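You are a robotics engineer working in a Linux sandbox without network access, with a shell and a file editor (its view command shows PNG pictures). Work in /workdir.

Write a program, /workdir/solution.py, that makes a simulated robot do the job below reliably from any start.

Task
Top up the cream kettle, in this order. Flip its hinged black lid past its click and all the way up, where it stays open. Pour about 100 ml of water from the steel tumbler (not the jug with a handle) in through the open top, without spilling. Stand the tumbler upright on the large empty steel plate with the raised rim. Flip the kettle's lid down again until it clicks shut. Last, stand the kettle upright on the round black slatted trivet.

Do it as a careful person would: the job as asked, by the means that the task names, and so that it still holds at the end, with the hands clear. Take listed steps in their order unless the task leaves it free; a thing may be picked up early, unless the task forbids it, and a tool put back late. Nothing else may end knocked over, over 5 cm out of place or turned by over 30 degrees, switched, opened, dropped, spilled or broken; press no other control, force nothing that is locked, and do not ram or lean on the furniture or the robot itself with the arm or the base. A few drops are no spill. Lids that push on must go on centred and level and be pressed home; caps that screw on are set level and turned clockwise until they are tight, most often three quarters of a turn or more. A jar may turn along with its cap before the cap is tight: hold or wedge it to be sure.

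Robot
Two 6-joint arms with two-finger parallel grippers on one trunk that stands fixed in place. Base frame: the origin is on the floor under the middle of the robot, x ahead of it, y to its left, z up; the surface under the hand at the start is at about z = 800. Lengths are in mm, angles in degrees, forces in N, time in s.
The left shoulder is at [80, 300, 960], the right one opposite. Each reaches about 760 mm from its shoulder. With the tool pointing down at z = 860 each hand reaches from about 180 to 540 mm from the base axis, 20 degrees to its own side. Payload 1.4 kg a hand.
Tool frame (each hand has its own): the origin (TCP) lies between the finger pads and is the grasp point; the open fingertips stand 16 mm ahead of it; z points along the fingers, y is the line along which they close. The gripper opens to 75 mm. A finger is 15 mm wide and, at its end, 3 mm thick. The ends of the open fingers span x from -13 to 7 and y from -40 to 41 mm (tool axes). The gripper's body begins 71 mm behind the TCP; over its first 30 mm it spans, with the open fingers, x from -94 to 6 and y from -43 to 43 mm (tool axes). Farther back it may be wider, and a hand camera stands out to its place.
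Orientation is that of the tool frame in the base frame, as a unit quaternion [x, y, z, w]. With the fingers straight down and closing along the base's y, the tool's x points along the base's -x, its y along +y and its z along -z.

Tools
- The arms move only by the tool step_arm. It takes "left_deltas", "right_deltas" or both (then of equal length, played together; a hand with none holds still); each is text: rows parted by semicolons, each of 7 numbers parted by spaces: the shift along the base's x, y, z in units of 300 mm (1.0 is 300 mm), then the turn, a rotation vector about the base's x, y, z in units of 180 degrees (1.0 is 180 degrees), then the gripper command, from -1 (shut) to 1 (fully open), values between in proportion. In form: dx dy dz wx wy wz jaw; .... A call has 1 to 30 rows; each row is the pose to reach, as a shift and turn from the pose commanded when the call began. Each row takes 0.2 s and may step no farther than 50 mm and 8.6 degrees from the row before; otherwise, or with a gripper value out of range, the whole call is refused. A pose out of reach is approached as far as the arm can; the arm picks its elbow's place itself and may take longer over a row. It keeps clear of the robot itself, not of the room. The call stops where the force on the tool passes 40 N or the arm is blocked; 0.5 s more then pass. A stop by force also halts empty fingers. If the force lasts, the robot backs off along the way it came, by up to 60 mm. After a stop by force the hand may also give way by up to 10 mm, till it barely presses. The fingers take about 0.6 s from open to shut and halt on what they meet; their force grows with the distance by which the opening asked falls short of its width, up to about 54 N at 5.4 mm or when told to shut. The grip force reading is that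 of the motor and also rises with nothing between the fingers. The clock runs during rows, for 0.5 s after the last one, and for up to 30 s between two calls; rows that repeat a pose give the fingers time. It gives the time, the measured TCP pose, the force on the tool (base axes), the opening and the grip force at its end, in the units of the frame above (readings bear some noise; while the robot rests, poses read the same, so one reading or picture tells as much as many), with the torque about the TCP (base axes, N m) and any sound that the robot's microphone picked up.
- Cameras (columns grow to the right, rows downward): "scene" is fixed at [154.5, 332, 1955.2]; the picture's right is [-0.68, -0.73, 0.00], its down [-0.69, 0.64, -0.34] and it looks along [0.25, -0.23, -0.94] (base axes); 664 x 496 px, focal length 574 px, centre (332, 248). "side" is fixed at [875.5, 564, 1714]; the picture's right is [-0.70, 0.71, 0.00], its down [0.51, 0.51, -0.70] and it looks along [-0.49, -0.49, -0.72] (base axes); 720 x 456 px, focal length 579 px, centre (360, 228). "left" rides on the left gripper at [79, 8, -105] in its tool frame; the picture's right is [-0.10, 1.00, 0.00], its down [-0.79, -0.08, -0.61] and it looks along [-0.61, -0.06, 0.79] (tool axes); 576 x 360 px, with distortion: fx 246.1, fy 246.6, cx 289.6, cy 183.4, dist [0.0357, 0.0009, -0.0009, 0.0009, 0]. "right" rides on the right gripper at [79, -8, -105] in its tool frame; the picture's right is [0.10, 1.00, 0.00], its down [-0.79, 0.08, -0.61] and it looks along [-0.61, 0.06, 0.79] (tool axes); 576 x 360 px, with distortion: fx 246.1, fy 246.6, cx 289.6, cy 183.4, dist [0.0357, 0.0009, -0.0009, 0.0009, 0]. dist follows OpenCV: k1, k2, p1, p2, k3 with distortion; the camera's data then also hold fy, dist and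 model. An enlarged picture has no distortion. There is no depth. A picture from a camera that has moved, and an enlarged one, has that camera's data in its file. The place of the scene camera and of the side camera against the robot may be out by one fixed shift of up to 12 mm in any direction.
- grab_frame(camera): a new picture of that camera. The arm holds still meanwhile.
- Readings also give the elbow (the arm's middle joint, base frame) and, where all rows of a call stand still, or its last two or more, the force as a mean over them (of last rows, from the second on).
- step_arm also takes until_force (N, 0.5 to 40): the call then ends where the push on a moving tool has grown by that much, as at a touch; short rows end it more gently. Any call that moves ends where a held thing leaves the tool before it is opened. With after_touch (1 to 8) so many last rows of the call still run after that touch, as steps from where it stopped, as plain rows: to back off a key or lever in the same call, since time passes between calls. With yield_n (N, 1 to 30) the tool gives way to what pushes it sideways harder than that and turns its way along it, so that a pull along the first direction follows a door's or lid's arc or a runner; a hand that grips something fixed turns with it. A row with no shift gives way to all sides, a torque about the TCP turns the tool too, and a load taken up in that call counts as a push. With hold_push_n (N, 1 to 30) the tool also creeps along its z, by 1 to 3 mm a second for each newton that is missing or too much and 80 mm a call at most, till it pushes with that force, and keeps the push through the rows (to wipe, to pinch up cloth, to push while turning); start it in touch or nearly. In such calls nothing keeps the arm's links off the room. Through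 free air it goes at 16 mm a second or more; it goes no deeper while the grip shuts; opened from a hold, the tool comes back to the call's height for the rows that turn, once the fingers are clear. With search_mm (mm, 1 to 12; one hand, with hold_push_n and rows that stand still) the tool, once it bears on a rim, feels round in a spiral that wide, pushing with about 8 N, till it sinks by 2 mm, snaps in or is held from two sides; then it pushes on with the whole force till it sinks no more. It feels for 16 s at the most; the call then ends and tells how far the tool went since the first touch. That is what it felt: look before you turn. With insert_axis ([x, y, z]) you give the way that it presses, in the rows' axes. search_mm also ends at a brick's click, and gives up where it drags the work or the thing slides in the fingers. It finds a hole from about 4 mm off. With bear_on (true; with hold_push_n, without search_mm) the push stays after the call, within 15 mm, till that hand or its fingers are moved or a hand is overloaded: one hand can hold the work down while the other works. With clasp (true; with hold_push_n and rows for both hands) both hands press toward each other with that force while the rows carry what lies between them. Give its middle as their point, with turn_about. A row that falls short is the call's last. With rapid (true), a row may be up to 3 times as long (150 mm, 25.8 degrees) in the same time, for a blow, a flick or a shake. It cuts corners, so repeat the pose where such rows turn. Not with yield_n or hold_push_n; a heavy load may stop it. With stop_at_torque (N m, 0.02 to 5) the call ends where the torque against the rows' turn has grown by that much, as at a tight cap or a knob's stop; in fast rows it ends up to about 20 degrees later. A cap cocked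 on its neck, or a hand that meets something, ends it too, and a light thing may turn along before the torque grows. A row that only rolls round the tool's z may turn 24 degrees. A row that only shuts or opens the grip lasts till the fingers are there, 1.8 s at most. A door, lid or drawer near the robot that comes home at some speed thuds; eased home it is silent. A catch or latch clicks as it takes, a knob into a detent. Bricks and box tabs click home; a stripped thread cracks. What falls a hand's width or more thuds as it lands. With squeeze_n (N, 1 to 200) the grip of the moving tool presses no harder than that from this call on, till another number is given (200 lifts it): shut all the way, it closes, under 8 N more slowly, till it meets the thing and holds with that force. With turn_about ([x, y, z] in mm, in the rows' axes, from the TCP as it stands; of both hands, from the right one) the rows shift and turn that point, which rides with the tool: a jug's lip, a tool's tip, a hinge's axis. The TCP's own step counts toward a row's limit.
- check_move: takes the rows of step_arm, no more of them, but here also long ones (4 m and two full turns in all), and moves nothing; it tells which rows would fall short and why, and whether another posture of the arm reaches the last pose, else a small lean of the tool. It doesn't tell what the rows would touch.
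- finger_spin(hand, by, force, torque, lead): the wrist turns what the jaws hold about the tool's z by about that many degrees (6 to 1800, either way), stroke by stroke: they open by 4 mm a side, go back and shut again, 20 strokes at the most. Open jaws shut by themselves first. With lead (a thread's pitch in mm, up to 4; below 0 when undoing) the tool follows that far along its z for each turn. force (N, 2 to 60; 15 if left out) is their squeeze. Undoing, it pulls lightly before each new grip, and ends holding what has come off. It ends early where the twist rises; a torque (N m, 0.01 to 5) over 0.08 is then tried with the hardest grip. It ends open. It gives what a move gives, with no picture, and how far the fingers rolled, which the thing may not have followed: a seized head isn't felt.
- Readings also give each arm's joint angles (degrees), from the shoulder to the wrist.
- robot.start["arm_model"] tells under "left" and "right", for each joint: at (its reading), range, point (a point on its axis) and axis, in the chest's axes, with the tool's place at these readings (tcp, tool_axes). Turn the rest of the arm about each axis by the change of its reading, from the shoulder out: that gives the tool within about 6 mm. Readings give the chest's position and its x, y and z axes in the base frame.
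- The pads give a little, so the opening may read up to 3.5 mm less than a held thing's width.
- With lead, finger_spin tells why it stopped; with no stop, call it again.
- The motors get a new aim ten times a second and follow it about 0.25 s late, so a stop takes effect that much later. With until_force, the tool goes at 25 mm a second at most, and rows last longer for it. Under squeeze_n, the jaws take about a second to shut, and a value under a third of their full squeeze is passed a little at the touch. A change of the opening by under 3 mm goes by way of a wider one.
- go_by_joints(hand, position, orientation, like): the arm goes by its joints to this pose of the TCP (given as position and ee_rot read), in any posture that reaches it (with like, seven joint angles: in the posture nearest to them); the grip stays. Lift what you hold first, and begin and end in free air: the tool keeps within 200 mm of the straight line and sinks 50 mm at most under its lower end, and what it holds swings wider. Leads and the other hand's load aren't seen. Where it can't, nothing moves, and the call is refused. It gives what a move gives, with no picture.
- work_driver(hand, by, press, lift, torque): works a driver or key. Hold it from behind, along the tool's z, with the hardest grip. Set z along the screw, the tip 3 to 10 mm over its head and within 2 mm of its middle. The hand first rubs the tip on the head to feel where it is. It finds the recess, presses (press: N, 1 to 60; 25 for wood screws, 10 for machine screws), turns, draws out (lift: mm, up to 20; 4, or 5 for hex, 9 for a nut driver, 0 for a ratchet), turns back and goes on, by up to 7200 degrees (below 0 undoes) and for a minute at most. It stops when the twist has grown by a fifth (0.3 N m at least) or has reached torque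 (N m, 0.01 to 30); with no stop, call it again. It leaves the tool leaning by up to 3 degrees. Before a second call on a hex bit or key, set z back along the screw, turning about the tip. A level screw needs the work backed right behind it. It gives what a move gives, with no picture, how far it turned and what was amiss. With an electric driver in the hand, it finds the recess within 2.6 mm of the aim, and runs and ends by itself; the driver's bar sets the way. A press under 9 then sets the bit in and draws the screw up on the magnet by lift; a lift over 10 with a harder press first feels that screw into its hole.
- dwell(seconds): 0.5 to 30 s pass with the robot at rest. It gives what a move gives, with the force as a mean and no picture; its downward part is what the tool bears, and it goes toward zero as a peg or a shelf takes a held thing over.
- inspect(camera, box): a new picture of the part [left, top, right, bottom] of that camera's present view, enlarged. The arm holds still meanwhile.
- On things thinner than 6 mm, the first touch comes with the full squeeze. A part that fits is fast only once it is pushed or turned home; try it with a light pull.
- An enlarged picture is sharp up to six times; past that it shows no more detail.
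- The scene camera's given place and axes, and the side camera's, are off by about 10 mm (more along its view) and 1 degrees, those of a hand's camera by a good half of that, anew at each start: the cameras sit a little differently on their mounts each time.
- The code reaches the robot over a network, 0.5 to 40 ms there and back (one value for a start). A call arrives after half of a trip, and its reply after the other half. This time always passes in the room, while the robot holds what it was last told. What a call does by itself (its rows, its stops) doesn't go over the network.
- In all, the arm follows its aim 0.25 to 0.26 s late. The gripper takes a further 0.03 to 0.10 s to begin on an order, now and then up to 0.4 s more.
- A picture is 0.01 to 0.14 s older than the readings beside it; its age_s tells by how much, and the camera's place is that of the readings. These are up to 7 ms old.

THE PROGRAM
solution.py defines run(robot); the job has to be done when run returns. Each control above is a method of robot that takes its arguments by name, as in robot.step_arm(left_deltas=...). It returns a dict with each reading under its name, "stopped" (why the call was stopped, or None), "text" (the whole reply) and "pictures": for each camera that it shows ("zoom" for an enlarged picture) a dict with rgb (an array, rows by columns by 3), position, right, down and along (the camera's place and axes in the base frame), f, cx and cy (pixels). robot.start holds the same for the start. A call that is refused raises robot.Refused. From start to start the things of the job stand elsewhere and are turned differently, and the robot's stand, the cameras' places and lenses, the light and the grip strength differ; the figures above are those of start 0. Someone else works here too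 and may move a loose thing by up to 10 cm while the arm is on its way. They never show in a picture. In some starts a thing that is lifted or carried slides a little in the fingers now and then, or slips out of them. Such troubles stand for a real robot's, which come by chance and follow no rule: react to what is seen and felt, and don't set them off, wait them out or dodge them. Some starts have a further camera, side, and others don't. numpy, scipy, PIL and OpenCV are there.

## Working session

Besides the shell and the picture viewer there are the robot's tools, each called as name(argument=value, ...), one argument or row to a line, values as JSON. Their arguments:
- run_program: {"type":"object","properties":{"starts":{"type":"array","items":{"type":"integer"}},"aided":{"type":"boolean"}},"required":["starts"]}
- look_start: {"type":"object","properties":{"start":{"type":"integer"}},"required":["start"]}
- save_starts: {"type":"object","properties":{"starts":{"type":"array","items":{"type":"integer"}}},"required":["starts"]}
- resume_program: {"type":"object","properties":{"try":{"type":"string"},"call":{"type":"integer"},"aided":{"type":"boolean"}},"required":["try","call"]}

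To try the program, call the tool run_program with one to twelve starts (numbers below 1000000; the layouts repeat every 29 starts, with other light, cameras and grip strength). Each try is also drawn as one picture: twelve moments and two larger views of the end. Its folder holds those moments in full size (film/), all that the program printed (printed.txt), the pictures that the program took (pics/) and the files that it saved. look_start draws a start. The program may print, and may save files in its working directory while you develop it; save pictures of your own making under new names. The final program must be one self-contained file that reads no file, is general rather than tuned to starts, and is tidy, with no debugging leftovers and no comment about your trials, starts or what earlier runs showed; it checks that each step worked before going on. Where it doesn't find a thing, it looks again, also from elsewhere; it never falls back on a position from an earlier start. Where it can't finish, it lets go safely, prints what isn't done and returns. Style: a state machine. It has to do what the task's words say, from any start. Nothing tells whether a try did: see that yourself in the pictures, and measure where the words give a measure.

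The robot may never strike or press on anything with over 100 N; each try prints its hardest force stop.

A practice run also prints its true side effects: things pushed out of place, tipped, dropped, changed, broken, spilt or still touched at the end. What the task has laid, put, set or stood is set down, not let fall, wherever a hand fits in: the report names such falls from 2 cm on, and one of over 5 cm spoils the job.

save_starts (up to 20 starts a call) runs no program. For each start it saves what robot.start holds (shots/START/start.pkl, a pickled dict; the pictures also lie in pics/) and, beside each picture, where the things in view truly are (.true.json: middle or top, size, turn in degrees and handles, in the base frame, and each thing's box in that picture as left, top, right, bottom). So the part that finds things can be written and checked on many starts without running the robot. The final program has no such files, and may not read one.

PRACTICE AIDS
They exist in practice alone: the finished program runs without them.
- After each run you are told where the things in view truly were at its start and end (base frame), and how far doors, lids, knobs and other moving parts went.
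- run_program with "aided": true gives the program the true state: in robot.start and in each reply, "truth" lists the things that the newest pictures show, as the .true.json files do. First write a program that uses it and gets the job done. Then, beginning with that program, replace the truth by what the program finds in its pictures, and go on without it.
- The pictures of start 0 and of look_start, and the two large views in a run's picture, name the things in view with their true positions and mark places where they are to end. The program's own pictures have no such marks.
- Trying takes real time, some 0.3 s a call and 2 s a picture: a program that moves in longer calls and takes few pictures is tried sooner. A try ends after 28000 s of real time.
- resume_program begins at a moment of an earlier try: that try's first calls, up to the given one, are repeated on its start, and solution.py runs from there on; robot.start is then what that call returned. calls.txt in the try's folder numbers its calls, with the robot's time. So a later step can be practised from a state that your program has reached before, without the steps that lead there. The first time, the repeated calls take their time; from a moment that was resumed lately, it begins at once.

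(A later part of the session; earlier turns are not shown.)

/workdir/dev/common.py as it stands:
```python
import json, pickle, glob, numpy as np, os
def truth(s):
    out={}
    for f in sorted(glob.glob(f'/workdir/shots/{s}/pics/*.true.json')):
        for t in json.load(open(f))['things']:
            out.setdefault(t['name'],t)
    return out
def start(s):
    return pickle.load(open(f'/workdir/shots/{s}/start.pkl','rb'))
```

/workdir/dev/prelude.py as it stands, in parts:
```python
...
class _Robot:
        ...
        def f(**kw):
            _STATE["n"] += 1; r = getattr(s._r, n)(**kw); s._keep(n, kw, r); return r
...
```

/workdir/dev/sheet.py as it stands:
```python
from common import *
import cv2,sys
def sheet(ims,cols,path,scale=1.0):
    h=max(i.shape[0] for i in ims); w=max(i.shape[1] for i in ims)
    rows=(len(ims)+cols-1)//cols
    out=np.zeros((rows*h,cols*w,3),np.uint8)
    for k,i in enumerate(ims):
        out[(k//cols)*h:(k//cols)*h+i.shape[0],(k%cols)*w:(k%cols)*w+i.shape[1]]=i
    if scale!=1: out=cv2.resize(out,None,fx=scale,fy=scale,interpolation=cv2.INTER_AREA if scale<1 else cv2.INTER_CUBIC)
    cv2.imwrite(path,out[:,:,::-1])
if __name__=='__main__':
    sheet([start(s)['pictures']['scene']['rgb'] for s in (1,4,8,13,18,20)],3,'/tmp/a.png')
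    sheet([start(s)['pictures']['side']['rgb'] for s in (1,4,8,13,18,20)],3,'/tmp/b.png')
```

run_program(
  starts=[2023,2026,2002,2011],
  aided=true,
)

```text
start 2023: the program ran to its end; ended at 338 s after 176 calls; force stops 0; side effects: none; picture: runs/050_start2023/film.png
truly, at the start (base frame, mm): kettle lid middle [571.0, 17.0, 999.0], turned to -0.0 degrees (shut 0.0, open 82.0); steel tumbler middle [495.0, 219.0, 848.0], turned -126.0 degrees; kettle middle [570.0, -11.0, 898.0], turned -90.0 degrees; rimmed steel plate middle [498.0, 439.0, 811.0], turned 28.0 degrees; trivet middle [530.0, -210.0, 809.0], turned -90.0 degrees; kettle switch middle [473.0, -35.0, 822.0], turned to -0.0 degrees (shut 0.0, open 14.0); kitchen scale tare button middle [679.0, -270.0, 819.0], slid to -0.0 (shut 0.0, open 2.0); spoon middle [682.0, 345.0, 809.0], turned -88.0 degrees; school tiffin box lid middle [735.0, 175.0, 852.0], turned -90.0 degrees; school tiffin box middle [735.0, 175.0, 828.0], turned -90.0 degrees; kitchen scale middle [765.0, -215.0, 809.0], turned -90.0 degrees; noodle saucepan middle [749.0, 432.0, 846.0], turned -87.0 degrees; fork middle [798.0, 315.0, 811.0], turned -90.0 degrees
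truly, at the end (base frame, mm): kettle lid middle [527.0, -206.0, 1017.0], turned to -0.0 degrees (shut 0.0, open 82.0); steel tumbler middle [499.0, 434.0, 852.0], turned -99.0 degrees; kettle middle [540.0, -231.0, 916.0], turned -61.0 degrees; rimmed steel plate middle [498.0, 439.0, 811.0], turned 28.0 degrees; trivet middle [530.0, -210.0, 809.0], turned -90.0 degrees; kettle switch middle [468.0, -299.0, 840.0], turned to 0.0 degrees (shut 0.0, open 14.0)
truly, parts that move: kettle lid turns from 0 (shut) to 82 (open) degrees: -0 at the start, -0 to 82 on the way, -0 at the end; kettle switch turns from 0 (shut) to 14 (open) degrees: -0 at the start, -0 to -0 on the way, 0 at the end; kitchen scale tare button slides from 0 (shut) to 2 (open) mm: -0 at the start, -0 to -0 on the way, -0 at the end; blender speed dial turns from 0 (shut) to 120 (open) degrees: 0 at the start, 0 to 0 on the way, 0 at the end; left grocery cupboard door turns from 0 (shut) to 108 (open) degrees: 0 at the start, 0 to 0 on the way, 0 at the end
About 93 ml have been poured.
The kettle is topped up and stands on the trivet; the tumbler stands on the plate.

start 2026: the program ran to its end; ended at 398 s after 197 calls; force stops 0; side effects: none; picture: runs/050_start2026/film.png
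truly, at the start (base frame, mm): kettle lid middle [528.0, 32.0, 999.0], turned to -0.0 degrees (shut 0.0, open 82.0); steel tumbler middle [515.0, 226.0, 848.0], turned -122.0 degrees; kettle middle [556.0, 33.0, 898.0], turned 3.0 degrees; rimmed steel plate middle [572.0, 422.0, 811.0], turned -85.0 degrees; trivet middle [580.0, -210.0, 809.0], turned -90.0 degrees; kettle switch middle [586.0, -62.0, 822.0], turned to -0.0 degrees (shut 0.0, open 14.0); kitchen scale tare button middle [729.0, -270.0, 819.0], slid to -0.0 (shut 0.0, open 2.0); spoon middle [732.0, 345.0, 809.0], turned -88.0 degrees; school tiffin box lid middle [785.0, 175.0, 852.0], turned -90.0 degrees; school tiffin box middle [785.0, 175.0, 828.0], turned -90.0 degrees; kitchen scale middle [815.0, -215.0, 809.0], turned -90.0 degrees; noodle saucepan middle [799.0, 432.0, 846.0], turned -87.0 degrees
truly, at the end (base frame, mm): kettle lid middle [579.0, -207.0, 1017.0], turned to -0.0 degrees (shut 0.0, open 82.0); steel tumbler middle [573.0, 420.0, 852.0], turned -100.0 degrees; kettle middle [592.0, -232.0, 916.0], turned -63.0 degrees; rimmed steel plate middle [572.0, 422.0, 811.0], turned -85.0 degrees; trivet middle [580.0, -210.0, 809.0], turned -90.0 degrees; kettle switch middle [517.0, -297.0, 840.0], turned to 0.0 degrees (shut 0.0, open 14.0)
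truly, parts that move: kettle lid turns from 0 (shut) to 82 (open) degrees: -0 at the start, -0 to 82 on the way, -0 at the end; kettle switch turns from 0 (shut) to 14 (open) degrees: -0 at the start, -0 to -0 on the way, 0 at the end; kitchen scale tare button slides from 0 (shut) to 2 (open) mm: -0 at the start, -0 to -0 on the way, -0 at the end; blender speed dial turns from 0 (shut) to 120 (open) degrees: 0 at the start, 0 to 0 on the way, 0 at the end; left grocery cupboard door turns from 0 (shut) to 108 (open) degrees: 0 at the start, 0 to 0 on the way, 0 at the end
About 99 ml have been poured.
The kettle is topped up and stands on the trivet; the tumbler stands on the plate.

start 2002: the program ran to its end; ended at 543 s after 271 calls; force stops 0; side effects: none; picture: runs/050_start2002/film.png
truly, at the start (base frame, mm): kettle lid middle [621.0, -83.0, 999.0], turned to -0.0 degrees (shut 0.0, open 82.0); steel tumbler middle [572.0, 65.0, 848.0], turned 28.0 degrees; kettle middle [620.0, -111.0, 898.0], turned -90.0 degrees; rimmed steel plate middle [543.0, 335.0, 811.0], turned 174.0 degrees; trivet middle [580.0, -310.0, 809.0], turned -90.0 degrees; kettle switch middle [523.0, -135.0, 822.0], turned to -0.0 degrees (shut 0.0, open 14.0); kitchen scale tare button middle [729.0, -370.0, 819.0], slid to -0.0 (shut 0.0, open 2.0); spoon middle [732.0, 245.0, 809.0], turned -88.0 degrees; noodle saucepan middle [799.0, 332.0, 846.0], turned -87.0 degrees; kitchen scale middle [815.0, -315.0, 809.0], turned -90.0 degrees; school tiffin box lid middle [785.0, 75.0, 852.0], turned -90.0 degrees
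truly, at the end (base frame, mm): kettle lid middle [580.0, -311.0, 1017.0], turned to -0.0 degrees (shut 0.0, open 82.0); steel tumbler middle [545.0, 335.0, 852.0], turned 58.0 degrees; kettle middle [553.0, -320.0, 916.0], turned -160.0 degrees; rimmed steel plate middle [543.0, 335.0, 811.0], turned 174.0 degrees; trivet middle [580.0, -310.0, 809.0], turned -90.0 degrees; kettle switch middle [498.0, -238.0, 840.0], turned to 0.0 degrees (shut 0.0, open 14.0)
truly, parts that move: kettle lid turns from 0 (shut) to 82 (open) degrees: -0 at the start, -0 to 82 on the way, -0 at the end; kettle switch turns from 0 (shut) to 14 (open) degrees: -0 at the start, -0 to -0 on the way, 0 at the end; kitchen scale tare button slides from 0 (shut) to 2 (open) mm: -0 at the start, -0 to -0 on the way, -0 at the end; blender speed dial turns from 0 (shut) to 120 (open) degrees: 0 at the start, 0 to 0 on the way, 0 at the end; left grocery cupboard door turns from 0 (shut) to 108 (open) degrees: 0 at the start, 0 to 0 on the way, 0 at the end
About 103 ml have been poured.
The kettle is topped up and stands on the trivet; the tumbler stands on the plate.

start 2011: the program ran to its end; ended at 237 s after 136 calls; force stops 0; side effects: none; picture: runs/050_start2011/film.png
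truly, at the start (base frame, mm): kettle lid middle [621.0, -33.0, 999.0], turned to -0.0 degrees (shut 0.0, open 82.0); steel tumbler middle [495.0, 165.0, 848.0], turned -67.0 degrees; kettle middle [620.0, -61.0, 898.0], turned -90.0 degrees; rimmed steel plate middle [569.0, 346.0, 811.0], turned -93.0 degrees; trivet middle [541.0, -294.0, 809.0], turned -95.0 degrees; kettle switch middle [523.0, -85.0, 822.0], turned to -0.0 degrees (shut 0.0, open 14.0); kitchen scale tare button middle [729.0, -320.0, 819.0], slid to -0.0 (shut 0.0, open 2.0); spoon middle [732.0, 295.0, 809.0], turned -88.0 degrees; noodle saucepan middle [799.0, 382.0, 846.0], turned -87.0 degrees; school tiffin box lid middle [785.0, 125.0, 852.0], turned -90.0 degrees; kitchen scale middle [815.0, -265.0, 809.0], turned -90.0 degrees; school tiffin box middle [785.0, 125.0, 828.0], turned -90.0 degrees
truly, at the end (base frame, mm): kettle lid middle [620.0, -34.0, 999.0], turned to -0.0 degrees (shut 0.0, open 82.0); steel tumbler middle [495.0, 165.0, 848.0], turned -67.0 degrees; kettle middle [615.0, -61.0, 898.0], turned -100.0 degrees; rimmed steel plate middle [569.0, 346.0, 811.0], turned -93.0 degrees; trivet middle [541.0, -294.0, 809.0], turned -95.0 degrees; kettle switch middle [515.0, -69.0, 822.0], turned to 0.0 degrees (shut 0.0, open 14.0)
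truly, parts that move: kettle lid turns from 0 (shut) to 82 (open) degrees: -0 at the start, -0 to -0 on the way, -0 at the end; kettle switch turns from 0 (shut) to 14 (open) degrees: -0 at the start, -0 to -0 on the way, 0 at the end; kitchen scale tare button slides from 0 (shut) to 2 (open) mm: -0 at the start, -0 to -0 on the way, -0 at the end; blender speed dial turns from 0 (shut) to 120 (open) degrees: 0 at the start, 0 to 0 on the way, 0 at the end; blender drive turns from 0 (shut) to 180 (open) degrees: 0 at the start, 0 to 0 on the way, 0 at the end
turn_kettle: no way was found to turn the kettle
turn_kettle: no way was found to turn the kettle
turn_kettle: no way was found to turn the kettle
turn_kettle: no way was found to turn the kettle
turn_kettle: no way was found to turn the kettle
turn_kettle: no way was found to turn the kettle
turn_kettle: no way was found to turn the kettle
turn_kettle: no way was found to turn the kettle
turn_kettle: no way was found to turn the kettle
turn_kettle: no way was found to turn the kettle
turn_kettle: no way was found to turn the kettle
Not done: pour the water into the kettle; stand the tumbler on the plate; shut the lid; stand the kettle on the trivet
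```

```bash
cd /workdir; dev/lg 050 "tilted|water|levels" 160; grep -vE "   mv |measure (tumbler|plate|trivet)" runs/050_start2011/log.txt | head -60 | cut -c1-200; grep -E "=====|cost" runs/050_start2002/log.txt | grep -v assess | cut -c1-120; for r in 042_start97 035_start10; do echo $r; grep -E "=====|cost|plan " runs/$r/log.txt | grep -v assess | cut -c1-120; done
```

```text
## 050_start2002
[145 332s] levels [(65.5, 0.93), (13.5, 0.37), (26.5, 0.09), (18.0, 0.06)]
[145 332s] water 165.37 0.93
[168 376s] tilted tumbler [ 661.6 -40.5 1020.2 -40.9 63. ] 32.4 63.98 TRUE [617. -50. 976. 46. 64.]
[171 378s] levels [(37.0, 0.79), (8.0, 0.36), (65.0, 0.23), (71.5, 0.19)]
[171 378s] held water 83.24 0.79 slide 1.55 sup 0.92
[173 384s] tilted tumbler [ 661.7 -40.7 1027.1 -43.8 66.4] 32.4 67.0 TRUE [613. -52. 979. 58. 65.]
[176 387s] levels [(33.5, 0.82), (8.0, 0.45), (64.5, 0.23), (71.0, 0.19)]
[176 387s] held water 73.73 0.82 slide 1.13 sup 0.94
[178 393s] tilted tumbler [ 661.6 -40.9 1030.3 -45.6 68. ] 32.4 68.43 TRUE [609. -55. 982. 58. 67.]
[181 395s] levels [(30.5, 0.75), (38.0, 0.57), (8.0, 0.42), (63.0, 0.22)]
[181 395s] held water 65.91 0.75 slide 0.45 sup 0.94
[196 420s] levels [(30.0, 0.9), (8.0, 0.33), (55.0, 0.23), (62.0, 0.08)]
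[196 420s] water 62.61 0.9
## 050_start2011
## 050_start2023
[56 129s] levels [(64.5, 0.96), (35.0, 0.31), (89.0, 0.29), (53.0, 0.24)]
[56 129s] water 162.14 0.96
[78 173s] tilted tumbler [ 689.3 58.3 1014.2 -28.8 63.6] 33.35 64.64 TRUE [ 645. 51. 963. -111. 62.]
[81 175s] levels [(39.0, 0.8), (8.0, 0.53), (67.5, 0.19), (74.5, 0.18)]
[81 175s] held water 88.58 0.8 slide 0.76 sup 0.93
[83 181s] tilted tumbler [ 690.2 58.1 1020.9 -33.3 67.8] 33.35 68.64 TRUE [ 645. 50. 967. -107. 66.]
[86 184s] levels [(31.5, 0.79), (40.0, 0.58), (10.5, 0.38), (54.0, 0.24)]
[86 184s] held water 68.5 0.79 slide 0.9 sup 0.92
[101 210s] levels [(32.5, 0.99), (71.5, 0.59), (24.5, 0.39), (89.5, 0.06)]
[101 210s] water 69.07 0.99
## 050_start2026
[76 190s] levels [(65.0, 0.91), (37.0, 0.19), (50.0, 0.05), (8.0, -0.04)]
[76 190s] water 163.75 0.91
[99 234s] tilted tumbler [ 625.2 106.4 1020.7 -32.1 63.1] 32.87 64.31 TRUE [ 585. 84. 973. -116. 62.]
[102 236s] levels [(39.0, 0.69), (8.0, 0.46), (64.0, 0.26), (57.0, 0.26)]
[102 236s] held water 88.65 0.69 slide 0.98 sup 0.9
[104 242s] tilted tumbler [ 625.7 106.2 1028.1 -36. 67.5] 32.87 68.31 TRUE [ 584. 84. 979. -111. 66.]
[107 244s] levels [(30.0, 0.73), (38.5, 0.5), (8.0, 0.26), (11.0, 0.25)]
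[107 244s] held water 64.66 0.73 slide 0.84 sup 0.91
[122 269s] levels [(31.0, 0.91), (71.5, 0.32), (24.0, 0.31), (85.5, 0.01)]
[122 269s] water 65.18 0.91
[0 0s] ===== survey
[6 10s] mount [-1.4 -2.1 -0.9 -0.2 -0.  -0.2] [93.9 88.1]
[10 14s] mount [ 2.2 -4.2  3.1  0.2 -0.2  0.4] [93.4 95.5]
[12 14s] measure kettle [621.4 -30.3 800.  -89.9   0. ] lid 0.0 sup 0.67 share 1.0 TRUE [620.3 -30.9 800.  -90.    0.   -0. ]
[15 14s] survey [  2.3  -5.  -11.8   0.3  -0.   -0.9] [84.8 67.9 90.2 86.1 88.2]
[15 14s]    kettle [620.1 -29.4 800.  -90.3   0. ] TRUE [620.3 -30.9 800.  -90.    0.   -0. ]
[15 14s]    tumbler [495.2 165.8 800.   -0.2   0. ] TRUE [495. 165. 800. -67.   0.]
[15 14s]    plate [568.8 346.8 800.   -0.8   0. ] TRUE [569. 346. 800. -93.   0.]
[15 14s]    trivet [ 541.7 -294.   800.    85.     0. ] TRUE [ 541. -294.  800.  -95.    0.]
[15 14s] ===== calibrate
[17 32s] camera left [ 43.1  66.  -26.3] [72.4]
[19 36s] camera left [ 19.8  42.9 -12.2] [74.1]
[21 41s] camera left [-2.1 -2.2 -0.1] [64.5]
[23 45s] measure kettle [620.2 -29.5 800.  -90.2   0. ] lid 0.0 sup 0.69 share 1.0 TRUE [620.3 -30.9 800.  -90.    0.   -0. ]
[23 45s] offsets left [ 0.6 -0.1 -0.   3.   2.3 -1.  10.6  7.  -2.1] rest [0.3 0.3 0.5 0.9 1.2 1.1]
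[25 51s] camera right [  7.3 -12.4  -6.1] [62.1]
[27 56s] camera right [-3.7 16.2  3.6] [68.6]
[29 60s] camera right [-5.3 18.8  2.8] [68.]
[31 64s] measure kettle [620.1 -29.6 800.  -90.2   0. ] lid 0.0 sup 0.72 share 1.0 TRUE [620.3 -30.9 800.  -90.    0.   -0. ]
[31 64s] offsets right [-0.3 -0.  -0.   0.8  1.  -0.2  2.   4.4  0.4] rest [0.3 0.4 0.6 1.  1.4 0.8]
[31 64s] ===== assess
[32 64s] measure kettle [620.2 -29.5 800.  -90.1   0. ] lid 0.0 sup 0.7 share 1.0 TRUE [620.3 -30.9 800.  -90.    0.   -0. ]
[35 64s] work cost 121.01 turn 0 48.99 [541.7 -29.5 800. ]
[35 64s] carry cost 119.46 turn -48
[35 64s] ===== turn_kettle
[35 64s] plan turn the kettle right 129 margin 4 clear 20
[37 101s] measure kettle [620.2 -29.5 800.  -90.3   0. ] lid 0.0 sup 0.74 share 1.0 TRUE [620.3 -30.9 800.  -90.    0.   -0. ]
[39 104s] measure kettle [620.2 -29.6 800.  -90.2   0. ] lid 0.0 sup 0.75 share 0.96 TRUE [620.3 -30.9 800.  -90.    0.   -0. ]
[40 104s] turned [79.1] 0.69 [-0.9  0.4 -1.8]
[40 104s] sight right kettle [ 0.3 -0.6  0.9] [79.1]
[45 113s] at kettle [620.2 -29.5 800.  -90.1   0. ] TRUE [620.3 -30.9 800.  -90.    0.   -0. ]
[46 114s] gripped kettle [620.2 -29.5 800.  -90.1   0. ] TRUE [620.3 -30.7 800.  -90.    0.   -0. ]
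[51 121s] let go kettle [ 625.1  -29.3  800.  -100.5    0. ] TRUE [ 620.2  -30.8  800.  -100.     0.    -0. ]
[51 121s] ===== assess
[53 125s] measure kettle [ 620.   -29.4  800.  -100.     0. ] lid 0.0 sup 0.68 share 1.0 TRUE [ 620.2  -30.8  800.  -100.     0.    -0. ]
[56 125s] carry cost 117.83 turn -42
[56 125s] ===== turn_kettle
[56 125s] TROUBLE no way was found to turn the kettle
[56 125s] ===== recover
[57 125s] measure kettle [620.  -29.5 800.  -99.9   0. ] lid 0.0 sup 0.69 share 1.0 TRUE [ 620.2  -30.8  800.  -100.     0.    -0. ]
[60 125s] ===== assess
[61 125s] measure kettle [620.  -29.5 800.  -99.9   0. ] lid 0.0 sup 0.7 share 1.0 TRUE [ 620.2  -30.8  800.  -100.     0.    -0. ]
[64 125s] carry cost 117.75 turn -42
[64 125s] ===== turn_kettle
[64 125s] TROUBLE no way was found to turn the kettle
[64 125s] ===== recover
[65 125s] measure kettle [ 620.   -29.4  800.  -100.     0. ] lid 0.0 sup 0.68 share 1.0 TRUE [ 620.2  -30.8  800.  -100.     0.    -0. ]
[68 125s] ===== assess
[69 125s] measure kettle [ 620.   -29.5  800.  -100.     0. ] lid 0.0 sup 0.69 share 1.0 TRUE [ 620.2  -30.8  800.  -100.     0.    -0. ]
[72 125s] carry cost 117.8 turn -42
[72 125s] ===== turn_kettle
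[72 125s] TROUBLE no way was found to turn the kettle
[72 125s] ===== recover
[73 125s] measure kettle [ 620.   -29.5  800.  -100.1    0. ] lid 0.0 sup 0.69 share 1.0 TRUE [ 620.2  -30.8  800.  -100.     0.    -0. ]
[76 125s] ===== assess
[77 125s] measure kettle [ 620.   -29.5  800.  -100.     0. ] lid 0.0 sup 0.68 share 1.0 TRUE [ 620.2  -30.8  800.  -100.     0.    -0. ]
[80 125s] carry cost 117.8 turn -42
[80 125s] ===== turn_kettle
[80 125s] TROUBLE no way was found to turn the kettle
[80 125s] ===== recover
[0 0s] ===== survey
[15 14s] ===== calibrate
[35 64s] work cost 206.29 turn 0 60.45 [543.7 -80.4 800. ]
[35 64s] carry cost 121.53 turn -54
[35 64s] ===== turn_kettle
[55 123s] carry cost 123.18 turn -24
[55 123s] ===== turn_kettle
[76 158s] carry cost 107.78 turn 0
[76 158s] ===== take_kettle
[87 184s] ===== carry_kettle
[104 209s] work cost 81.94 turn 36 60.66 [542.2 -82.4 800. ]
[104 209s] ===== turn_kettle
[124 267s] work cost 65.37 turn 0 inf None
[124 267s] ===== open_lid
[144 332s] ===== take_tumbler
[160 360s] ===== pour
[181 395s] ===== place_tumbler
[192 411s] ===== check_pour
[200 420s] ===== shut_lid
[222 456s] carry cost 115.56 turn -42
[222 456s] ===== turn_kettle
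[243 490s] carry cost 103.55 turn 0
[243 490s] ===== take_kettle
[254 515s] ===== carry_kettle
[271 541s] ===== finish
042_start97
[0 0s] ===== survey
[15 13s] ===== calibrate
[35 64s] work cost 120.7 turn 0 48.66 [541.6 -30.5 800. ]
[35 64s] carry cost 119.45 turn -48
[35 64s] ===== turn_kettle
[35 64s] plan turn the kettle right 133 margin 4 clear 20
[54 124s] carry cost 118.37 turn -42
[54 124s] ===== turn_kettle
[54 124s] plan turn the kettle right 108 margin 8 clear 19
[72 160s] carry cost 118.35 turn -30
[72 160s] ===== turn_kettle
[72 160s] plan turn the kettle right 89 margin 4 clear 19
[90 197s] carry cost 113.02 turn 0
[90 197s] ===== take_kettle
[90 197s] plan carry the kettle right 113 margin 14 clear 11
[99 222s] ===== carry_kettle
[115 248s] work cost 71.96 turn 36 inf None
[115 248s] ===== turn_kettle
[115 248s] plan turn the kettle left 0 margin 28 clear 22
[134 306s] work cost 50.18 turn 0 inf None
[134 306s] ===== open_lid
[134 306s] plan swing the lid right 2 margin 23 clear 26
[152 369s] ===== take_tumbler
[153 369s] plan reach the tumbler's place left 6 margin 26 clear 15
[165 394s] ===== pour
[173 409s] ===== place_tumbler
[184 424s] ===== check_pour
[192 433s] ===== shut_lid
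[192 433s] plan swing the lid right 2 margin 35 clear 26
[212 468s] carry cost 116.13 turn -36
[212 468s] ===== turn_kettle
[212 468s] plan turn the kettle left 0 margin 28 clear 23
[232 504s] carry cost 101.88 turn 0
[232 504s] ===== take_kettle
[232 504s] plan carry the kettle right 102 margin 7 clear 11
[241 529s] ===== carry_kettle
[257 554s] ===== finish
035_start10
[0 0s] ===== survey
[15 14s] ===== calibrate
[35 58s] work cost 67.95 turn 0 inf None
[35 58s] ===== open_lid
[35 58s] plan swing the lid right 8 margin 26 clear 25
[53 112s] ===== take_tumbler
[54 112s] plan reach the tumbler's place left 0 margin 52 clear 50
[63 129s] ===== recover
[72 137s] ===== take_tumbler
[73 137s] plan reach the tumbler's place left 0 margin 53 clear 50
[83 153s] ===== pour
[90 171s] ===== place_tumbler
[100 185s] ===== check_pour
[107 188s] ===== shut_lid
[107 188s] plan swing the lid right 8 margin 29 clear 23
[127 223s] carry cost 123.32 turn 54
[127 223s] ===== turn_kettle
[127 223s] plan turn the kettle right 131 margin 4 clear 22
[146 256s] carry cost 122.23 turn 42
[146 256s] ===== turn_kettle
[146 256s] plan turn the kettle right 85 margin 5 clear 26
[166 290s] carry cost 116.51 turn 0
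[166 290s] ===== take_kettle
[166 290s] plan carry the kettle right 117 margin 13 clear 26
[175 313s] ===== carry_kettle
[190 337s] ===== finish
```

```bash
cd /workdir/dev; cat cover.py; for r in 2002 2023 2026; do ls ../runs/050_start$r/pics/*_left.png | tail -n +7 | head -n -1; done > /tmp/l.txt; ./py - <<'E'
from lib import *
ims=[cv2.resize((255*(cv2.imread(f.strip())[50:300,165:415,::-1]/255.)**0.7).astype(np.uint8),None,fx=1.8,fy=1.8,interpolation=cv2.INTER_CUBIC) for f in open('/tmp/l.txt')]
sheet(ims,4,'/tmp/a.png',1.0)
E
```

```text
from lib import *
def setup(s):
    rng=np.random.default_rng(s)
    st=start(s%29); T=truth(s%29); arms=[Arm(Fake(st),n) for n in('left','right')]
    for a in arms: a.q=a.solve(a.park)
    room=Room(arms); room.poses={n:true_pose(T,n) for n in SHAPES}
    if s>=29: room.poses['kettle']=standing(*room.poses['kettle'].p[:2],rng.uniform(-180,180))
    return room,arms
if __name__=='__main__':
  for s in map(int,sys.argv[1:]):
    room,arms=setup(s); K=room.poses['kettle']; t0=time.time()
    print(s,K.p[:2],' '.join('%d:%.0f'%(y,work_cost(room,standing(*K.p[:2],y),arms[0])) for y in range(-160,80,15)).replace('inf','-'),'%.0fs'%(time.time()-t0))
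```

View /tmp/a.png

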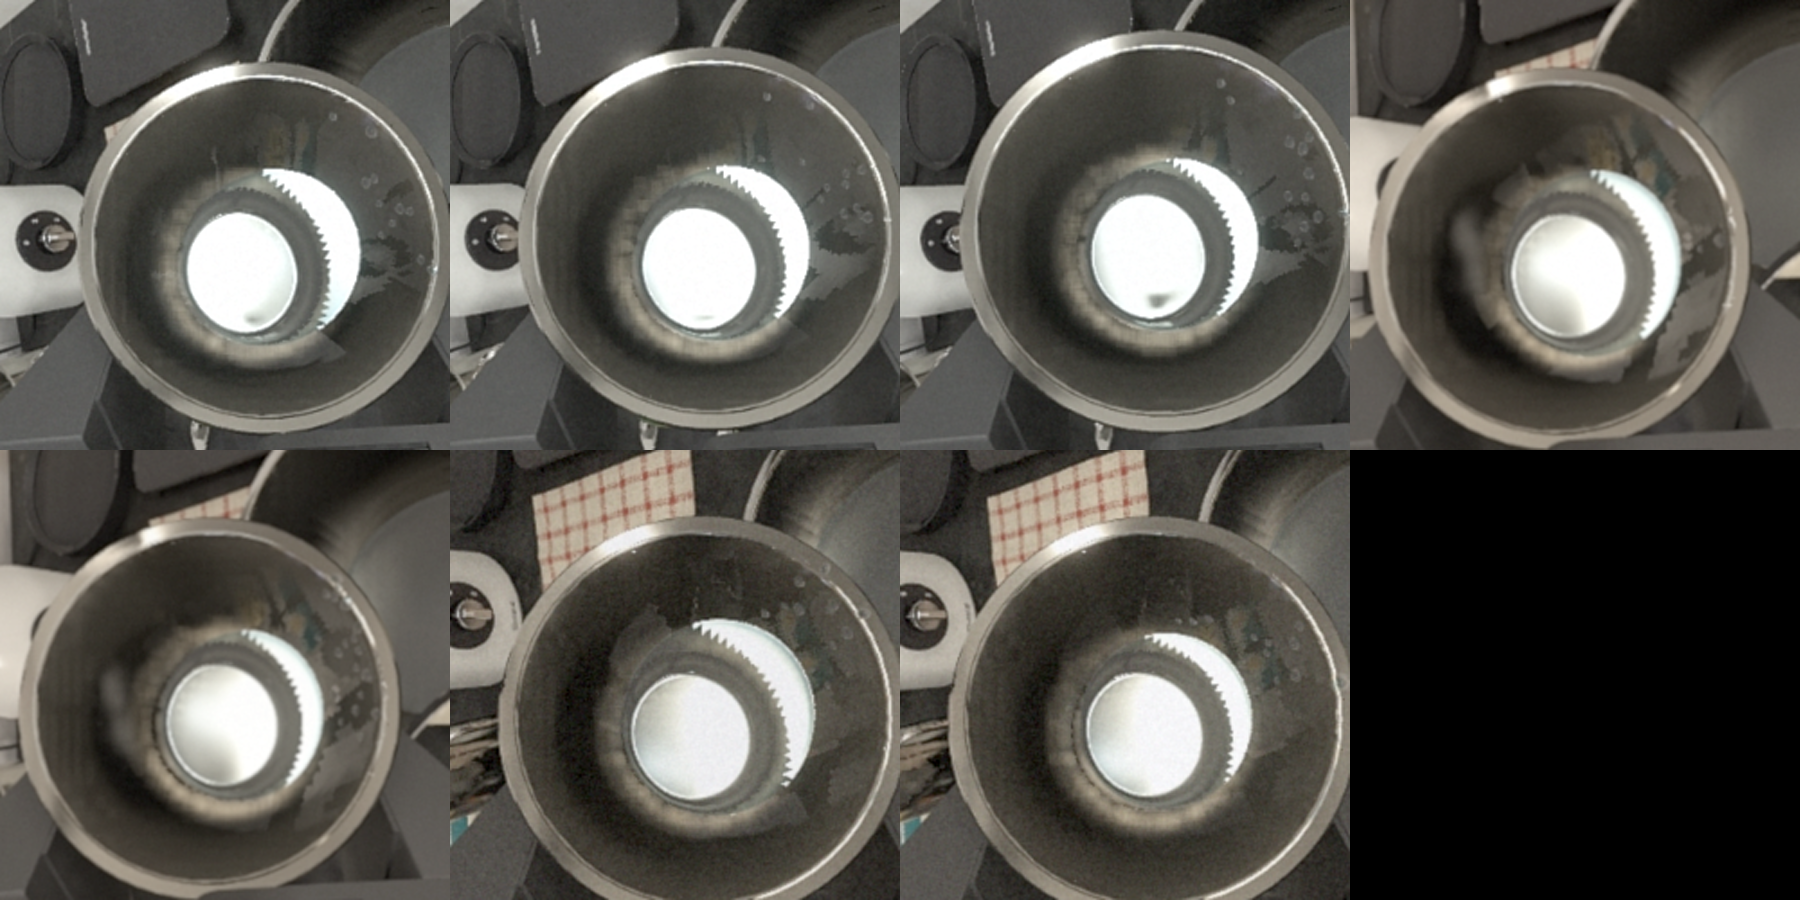

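```bash
cd /workdir && wc -l src/* && cat src/g_plans.py
```

```text
  113 src/a_head.py
   90 src/b_mesh.py
   92 src/c_shapes.py
  219 src/d_vision.py
  219 src/e_arm.py
  106 src/f_room.py
  307 src/g_plans.py
  179 src/h_search.py
  234 src/i_eyes.py
   57 src/j_water.py
  456 src/k_job.py
 2072 total
# ---------------------------------------------------------------- choosing grips

LID_SWING = 92.0        # the soft wrist has to be led past the lid's stop
CARRY_HEIGHT = 48.0
KETTLE_WEIGHT = 15.0    # with the joints' friction under it


@dataclass
class Check:
    """A pose that an arm has to reach, the clearance that is ample there, and what it may touch."""
    room: Room
    arm: Arm
    pose: Pose
    ample: float
    touch: tuple = ()
    gap: float = None

    def margin(self):
        return self.arm.margin(self.pose)

    def clearance(self):
        return self.room.clearance(self.arm, self.pose, self.touch, self.gap)


@dataclass
class Grasp:
    """How an arm takes hold of a thing: from near, opened to gap, it goes to pose and shuts to one of the widths."""
    arm: Arm
    name: str
    near: Pose
    pose: Pose
    gap: float
    widths: tuple

    def placed(self, frame):
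        return replace(self, near=frame @ self.near, pose=frame @ self.pose)

    def checks(self, room, ample, touch):
        return [Check(room, self.arm, pose, ample, touch, self.gap) for pose in (self.pose, self.near)]

    def holds(self):
        return self.widths[0] < self.arm.gap < self.widths[1]


def shortage(value, ample):
    return 100.0 * max(1 - value / ample, 0.0) ** 2


def best_plan(options, what, ample_margin=25.0):
    """Of options (cost, checks, plan) the one with the most room to spare, as (cost, plan)."""
    ranked = [(cost + shortage(min(check.margin() for check in checks), ample_margin), checks, plan)
              for cost, checks, plan in options if all(check.margin() > 3 for check in checks)]
    least, best = np.inf, None
    for cost, checks, plan in sorted(ranked, key=lambda option: option[0]):
        worst = 0.0
        for check in checks:
            if cost + worst >= least:
                break
            lack = shortage(check.clearance(), check.ample)
            worst = max(worst, lack if lack < 60 else np.inf)
        if cost + worst < least:
            least, best = cost + worst, plan
            best_plan.kept = what, least, checks  #D
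    if best is None:
        raise OutOfReach(f"no way was found to {what}")
    return least, best


def cost_of(planner, *arguments):
    try:
        return planner(*arguments)[0]
    except OutOfReach:
        return np.inf


def azimuths(arm, point, step=10):
    """Directions from which an arm may come at a point, each with how far it is from straight."""
    return [(bearing(point - arm.base) + aside, abs(aside)) for aside in range(-80, 81, step)]


def knob_grasp(arm, kettle, azimuth, pitch, angle=0.0):
    """The grasp of the knob at a lid angle; azimuth and pitch are those over the lid."""
    lid = kettle @ lid_pose(angle)
    pose = lid @ Pose(KNOB, tool(azimuth, pitch)) @ Pose((4, 0, -4))
    return Grasp(arm, "kettle", backed(pose, 52).shifted(20 * lid.R[:, 2]), pose, 56.0, (16, 29))


def plan_lid(room, first, last):
    """Grasps of the knob along the lid's swing between two angles. It may swivel between the pads."""
    kettle = room.poses["kettle"]
    angles = np.linspace(first, last, 13)
    rooms = [room.imagined(lid=angle) for angle in angles[::4]]

    def swing(arm, azimuth, pitches, angles):
        return [knob_grasp(arm, kettle, azimuth - kettle.yaw, np.interp(angle, (0, LID_OPEN), pitches), angle)
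                for angle in angles]

    def options():
        for arm in room.arms:
            for (azimuth, aside), shut, raised in product(azimuths(arm, kettle.p), (28, 38, 50), (38, 50, 65)):
                way = swing(arm, azimuth, (shut, raised), angles[::4])
                checks = [check for grasp, trial in zip(way, rooms) for check in grasp.checks(trial, 18, ("lid",))]
                cost = 0.05 * aside + 0.3 * abs(shut - 38) + 0.4 * abs(raised - shut)
                yield cost, checks, (arm, azimuth, (shut, raised))

    least, plan = best_plan(options(), "swing the lid")
    return least, swing(*plan, angles)


def sweep_cost(room, turn):
    """How near the handle and the switch come to other things when the kettle is turned on the spot."""
    kettle, cost = room.poses["kettle"], 0.06 * abs(turn)
    poses = [kettle.turned(angle * Z) for angle in np.linspace(0, turn, int(abs(turn) / 6) + 2)]
    for name, price in (("tumbler", np.inf), ("plate", np.inf), ("trivet", 25.0)):
        gaps = [room.distance(name, np.insert(pose(JUTTING), 3, 0.0, 1)) for pose in poses]
        if min(gaps) < min(12.0, gaps[0] - 2):
            cost += price
    return cost + 8.0 * any(15 < pose.yaw < 60 for pose in poses)


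def plan_turn(room, turn):
    """Grasps of the knob that turn the kettle on the spot, by as much of a turn as one stroke gives."""
    kettle = room.poses["kettle"]

    def options():
        fewest = int(abs(turn) / 105) + 1
        for strokes in (fewest, fewest + 1, fewest + 3):
            rooms = [room.imagined(kettle.turned(angle * Z)) for angle in np.linspace(0, turn / strokes, 5)]
            for arm in room.arms:
                for (azimuth, aside), pitch in product(azimuths(arm, kettle.p, 20), (40, 52)):
                    way = [knob_grasp(arm, trial.poses["kettle"], azimuth - kettle.yaw - turn / strokes / 2, pitch)
                           for trial in rooms]
                    checks = [check for grasp, trial in zip(way, rooms) for check in grasp.checks(trial, 18, ("lid",))]
                    yield 20.0 * (strokes - fewest) + 0.05 * aside + 0.3 * (pitch - 40), checks, way

    return best_plan(options(), "turn the kettle")


def body_grasp(arm):
    """The grasp round the tumbler's body, in the tumbler's frame, whose x points away from the arm.

    The rim is wider than the jaws open. Only the fingers' straight edges fit under it, so the hand
    comes from the side, with its camera on top.
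    """
    pose = Pose(R=rot(-75 * arm.side * Z)) @ Pose((4, 0, 53), tool(0, 44, 180))
    return Grasp(arm, "tumbler", pose.shifted(25 * Z - 62 * heading(-75 * arm.side)), pose, 75.0, (55, 73))


def rim_grasp(arm, pitch):
    """The grasp that pinches the tumbler's wall. It reaches farther, but holds less surely."""
    height, roll = 104.0 - 0.46 * pitch, 22.0 - 0.25 * pitch
    pose = Pose((1.0, 33.0 * arm.side, height), rot(-roll * arm.side * X) @ tool(0, pitch))
    return Grasp(arm, "tumbler", pose.shifted(50 * Z - 8 * X), pose, 36.0, (3, 15))


def tumbler_load(hold, weight=0.0):
    held = hold.pose.shifted(Z).inverse()
    return Load("tumbler", held, held(38 * Z), np.mean(hold.widths), weight)


def plan_tumbler(room, hold, foot):
    """The frame in which the tumbler is taken from a place with a hold, or set down there."""
    def options():
        for azimuth, aside in azimuths(hold.arm, foot, 8):
            spot = Pose(foot, rot(azimuth * Z))
            checks = hold.placed(spot).checks(room, 20, ("tumbler", "plate", "counter"))
            yield 0.1 * aside + 0.3 * max(abs(azimuth) - 25, 0), checks, spot

    return best_plan(options(), "reach the tumbler's place")


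def pouring(kettle, arm, azimuth, direction, rise, forward, tilt):
    """The hand that tilts the tumbler toward a direction, with its lip over the kettle's mouth.

    The lip is raised by rise, and kept off the lid by being so far forward, toward the spout.
    At a small tilt the arm reaches less far, so the lip begins over the mouth's near side.
    """
    height = MOUTH + rise + np.interp(tilt, (0, 25, 45, 70, 90), (96, 85, 40, 14, 5))
    outward = (kettle.p - arm.base) * (1, 1, 0)
    nearer = np.clip(length(outward) - 530, 0, 55) * np.interp(tilt, (32, 55), (1, 0))
    lip = kettle((-forward, 0, height)) - 15 * heading(direction) - nearer * unit(outward)
    upright = Pose(lip - TUMBLER_HEIGHT * Z - LIP_RADIUS * heading(direction), rot(azimuth * Z))
    return upright.turned(tilt * heading(direction + 90), lip) @ arm.load.pose.inverse()


def plan_pour(room, arm):
    """Azimuth, direction, rise and forward for pouring."""
    kettle = room.poses["kettle"]

    def options():
        for (azimuth, aside), way, rise, forward in product(azimuths(arm, kettle.p), range(90, 171, 10),
                                                            (22, 37), (5, 18)):
            plan = azimuth, azimuth - way * arm.side, rise, forward
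            checks = [Check(room, arm, pouring(kettle, arm, *plan, tilt), 27) for tilt in (32, 70, 55, 42)]
            yield 0.05 * aside + 0.1 * abs(way - 140) + 0.4 * (rise - 22) + 0.3 * (forward - 5), checks, plan

    return best_plan(options(), "pour", 16.0)


def plan_hold(room, arm, to_pour=True):
    """The hold with which an arm takes the tumbler, pours and reaches the plate, as (cost, hold)."""
    least, best = np.inf, None
    for cost, hold in ((0, body_grasp(arm)),
                       (200, rim_grasp(arm, 45)), (235, rim_grasp(arm, 39)), (290, rim_grasp(arm, 33))):
        steps = [(plan_tumbler, room, hold, room.poses[name].p) for name in ("tumbler", "plate")]
        for step in [(plan_pour, room, arm.holding(tumbler_load(hold, 2.4)))] * to_pour + steps:
            if cost < least:
                cost += cost_of(*step)
        if cost < least:
            least, best = cost, hold
    if best is None:
        raise OutOfReach("no way was found to handle the tumbler")
    return least, best


def handle_grasp(arm, pose):
    """The lower finger is a wedge that fills the handle's loop, so it goes in along its middle line."""
    return Grasp(arm, "kettle", (pose @ Pose((-22, 0, -66))).turned(4 * arm.side * Z), pose, 60.0, (19, 33))


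def bar_grip(arm, azimuth):
    """A level hand with one pad flat on the handle's sloping top bar and one under it, in the kettle's frame.

    Held anywhere else, the full kettle twists between the pads.
    """
    return Pose(TOP_BAR, tool(-azimuth * arm.side, 0, 94 * arm.side)) @ Pose((-9, 0, 17))


def kettle_load(held, weight):
    return Load("kettle", held, held(CENTRE_OF_MASS), 25.0, weight)


def raised(spot):
    return Pose((*spot.p[:2], COUNTER + CARRY_HEIGHT), spot.R)


def nose_dip(kettle):
    """How far the kettle is tipped toward its spout, if that is more than a rocking trivet would do."""
    angle = np.degrees(np.arcsin(kettle.R[2, 0]))
    return angle if angle > 6 else 0.0


def dipped(kettle, angle):
    """The kettle tipped toward its spout, about the front of its base."""
    return kettle.turned(-angle * kettle.R[:, 1], kettle(-72 * X))


def plan_carry(room, foot):
    """The grasp that carries the kettle to a place, and the kettle's pose there. The less the arm sags, the better."""
    kettle = room.poses["kettle"]
    upright = room.resting("kettle", kettle)

    def sag(arm, pose):
        q = arm.joints(pose)
        return length(arm.true_pose(q + arm.sag(q, KETTLE_WEIGHT), arm.error).p - pose.p)

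    def options():
        for arm, azimuth, turn in product(room.arms, (112, 118, 124), range(-30, 31, 5)):
            grip = bar_grip(arm, azimuth)
            spot = Pose(foot, upright.R).turned((bearing(foot - arm.base) - bearing(kettle.p - arm.base) + turn) * Z)
            take, leave = handle_grasp(arm, kettle @ grip), handle_grasp(arm, spot @ grip)
            laden = arm.holding(kettle_load(grip.inverse(), KETTLE_WEIGHT))
            checks = (take.checks(room, 12, ("kettle", "lid"))
                      + leave.checks(room.imagined(spot), 12, ("kettle", "lid"))
                      + [Check(room, laden, raised(upright).toward(raised(spot), share) @ grip, 15)
                         for share in (0, 0.5, 1)])
            cost = 0.5 * (sag(laden, take.pose) + sag(laden, leave.pose)) + 0.7 * abs(azimuth - 118)
            yield cost, checks, (take, spot)

    return best_plan(options(), "carry the kettle", 14.0)


def work_cost(room, arm):
    """How tight it is to work the lid, and for an arm to take the tumbler and pour."""
    try:
        return plan_hold(room.imagined(lid=LID_OPEN), arm)[0] + plan_lid(room, 0, LID_SWING)[0]
    except OutOfReach:
        return np.inf


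def best_turn(room, cost, step):
    """The turn of the kettle on the spot that gives the least cost(room), as (cost, turn)."""
    kettle, best = room.poses["kettle"], (cost(room), 0)
    if kettle.tilt > UPRIGHT and best[0] < np.inf:
        return best
    for turn in range(step, 360, step):
        price, turn = min((20.0 + sweep_cost(room, way), way) for way in (turn, turn - 360))
        if price < best[0]:
            best = min(best, (price + cost(room.imagined(kettle.turned(turn * Z))), turn), key=lambda way: way[0])
    return best


def better_place(room, arm):
    """A free place for the kettle, a little nearer to an arm, where the work is least tight, as (cost, place)."""
    kettle = room.poses["kettle"]
    front = min(pose.p[0] for name, pose in room.poses.items() if name != "tumbler")
    places = []
    for back, aside in product((0, 40, 80), (0, 40, 80)):
        foot = np.array([max(kettle.p[0] - back, front), kettle.p[1] + aside * arm.side, COUNTER])
        trial = room.imagined(Pose(foot, kettle.R))
        if all(trial.apart("kettle", name) > gap for name, gap in (("tumbler", 135), ("plate", 230), ("trivet", 200))):
            yaws = range(-120, 121, 30)
            places.append((min(work_cost(trial.imagined(standing(*foot[:2], yaw)), arm) for yaw in yaws), *foot))
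    least, *foot = min(places, default=(np.inf,))
    return least, np.array(foot)
```

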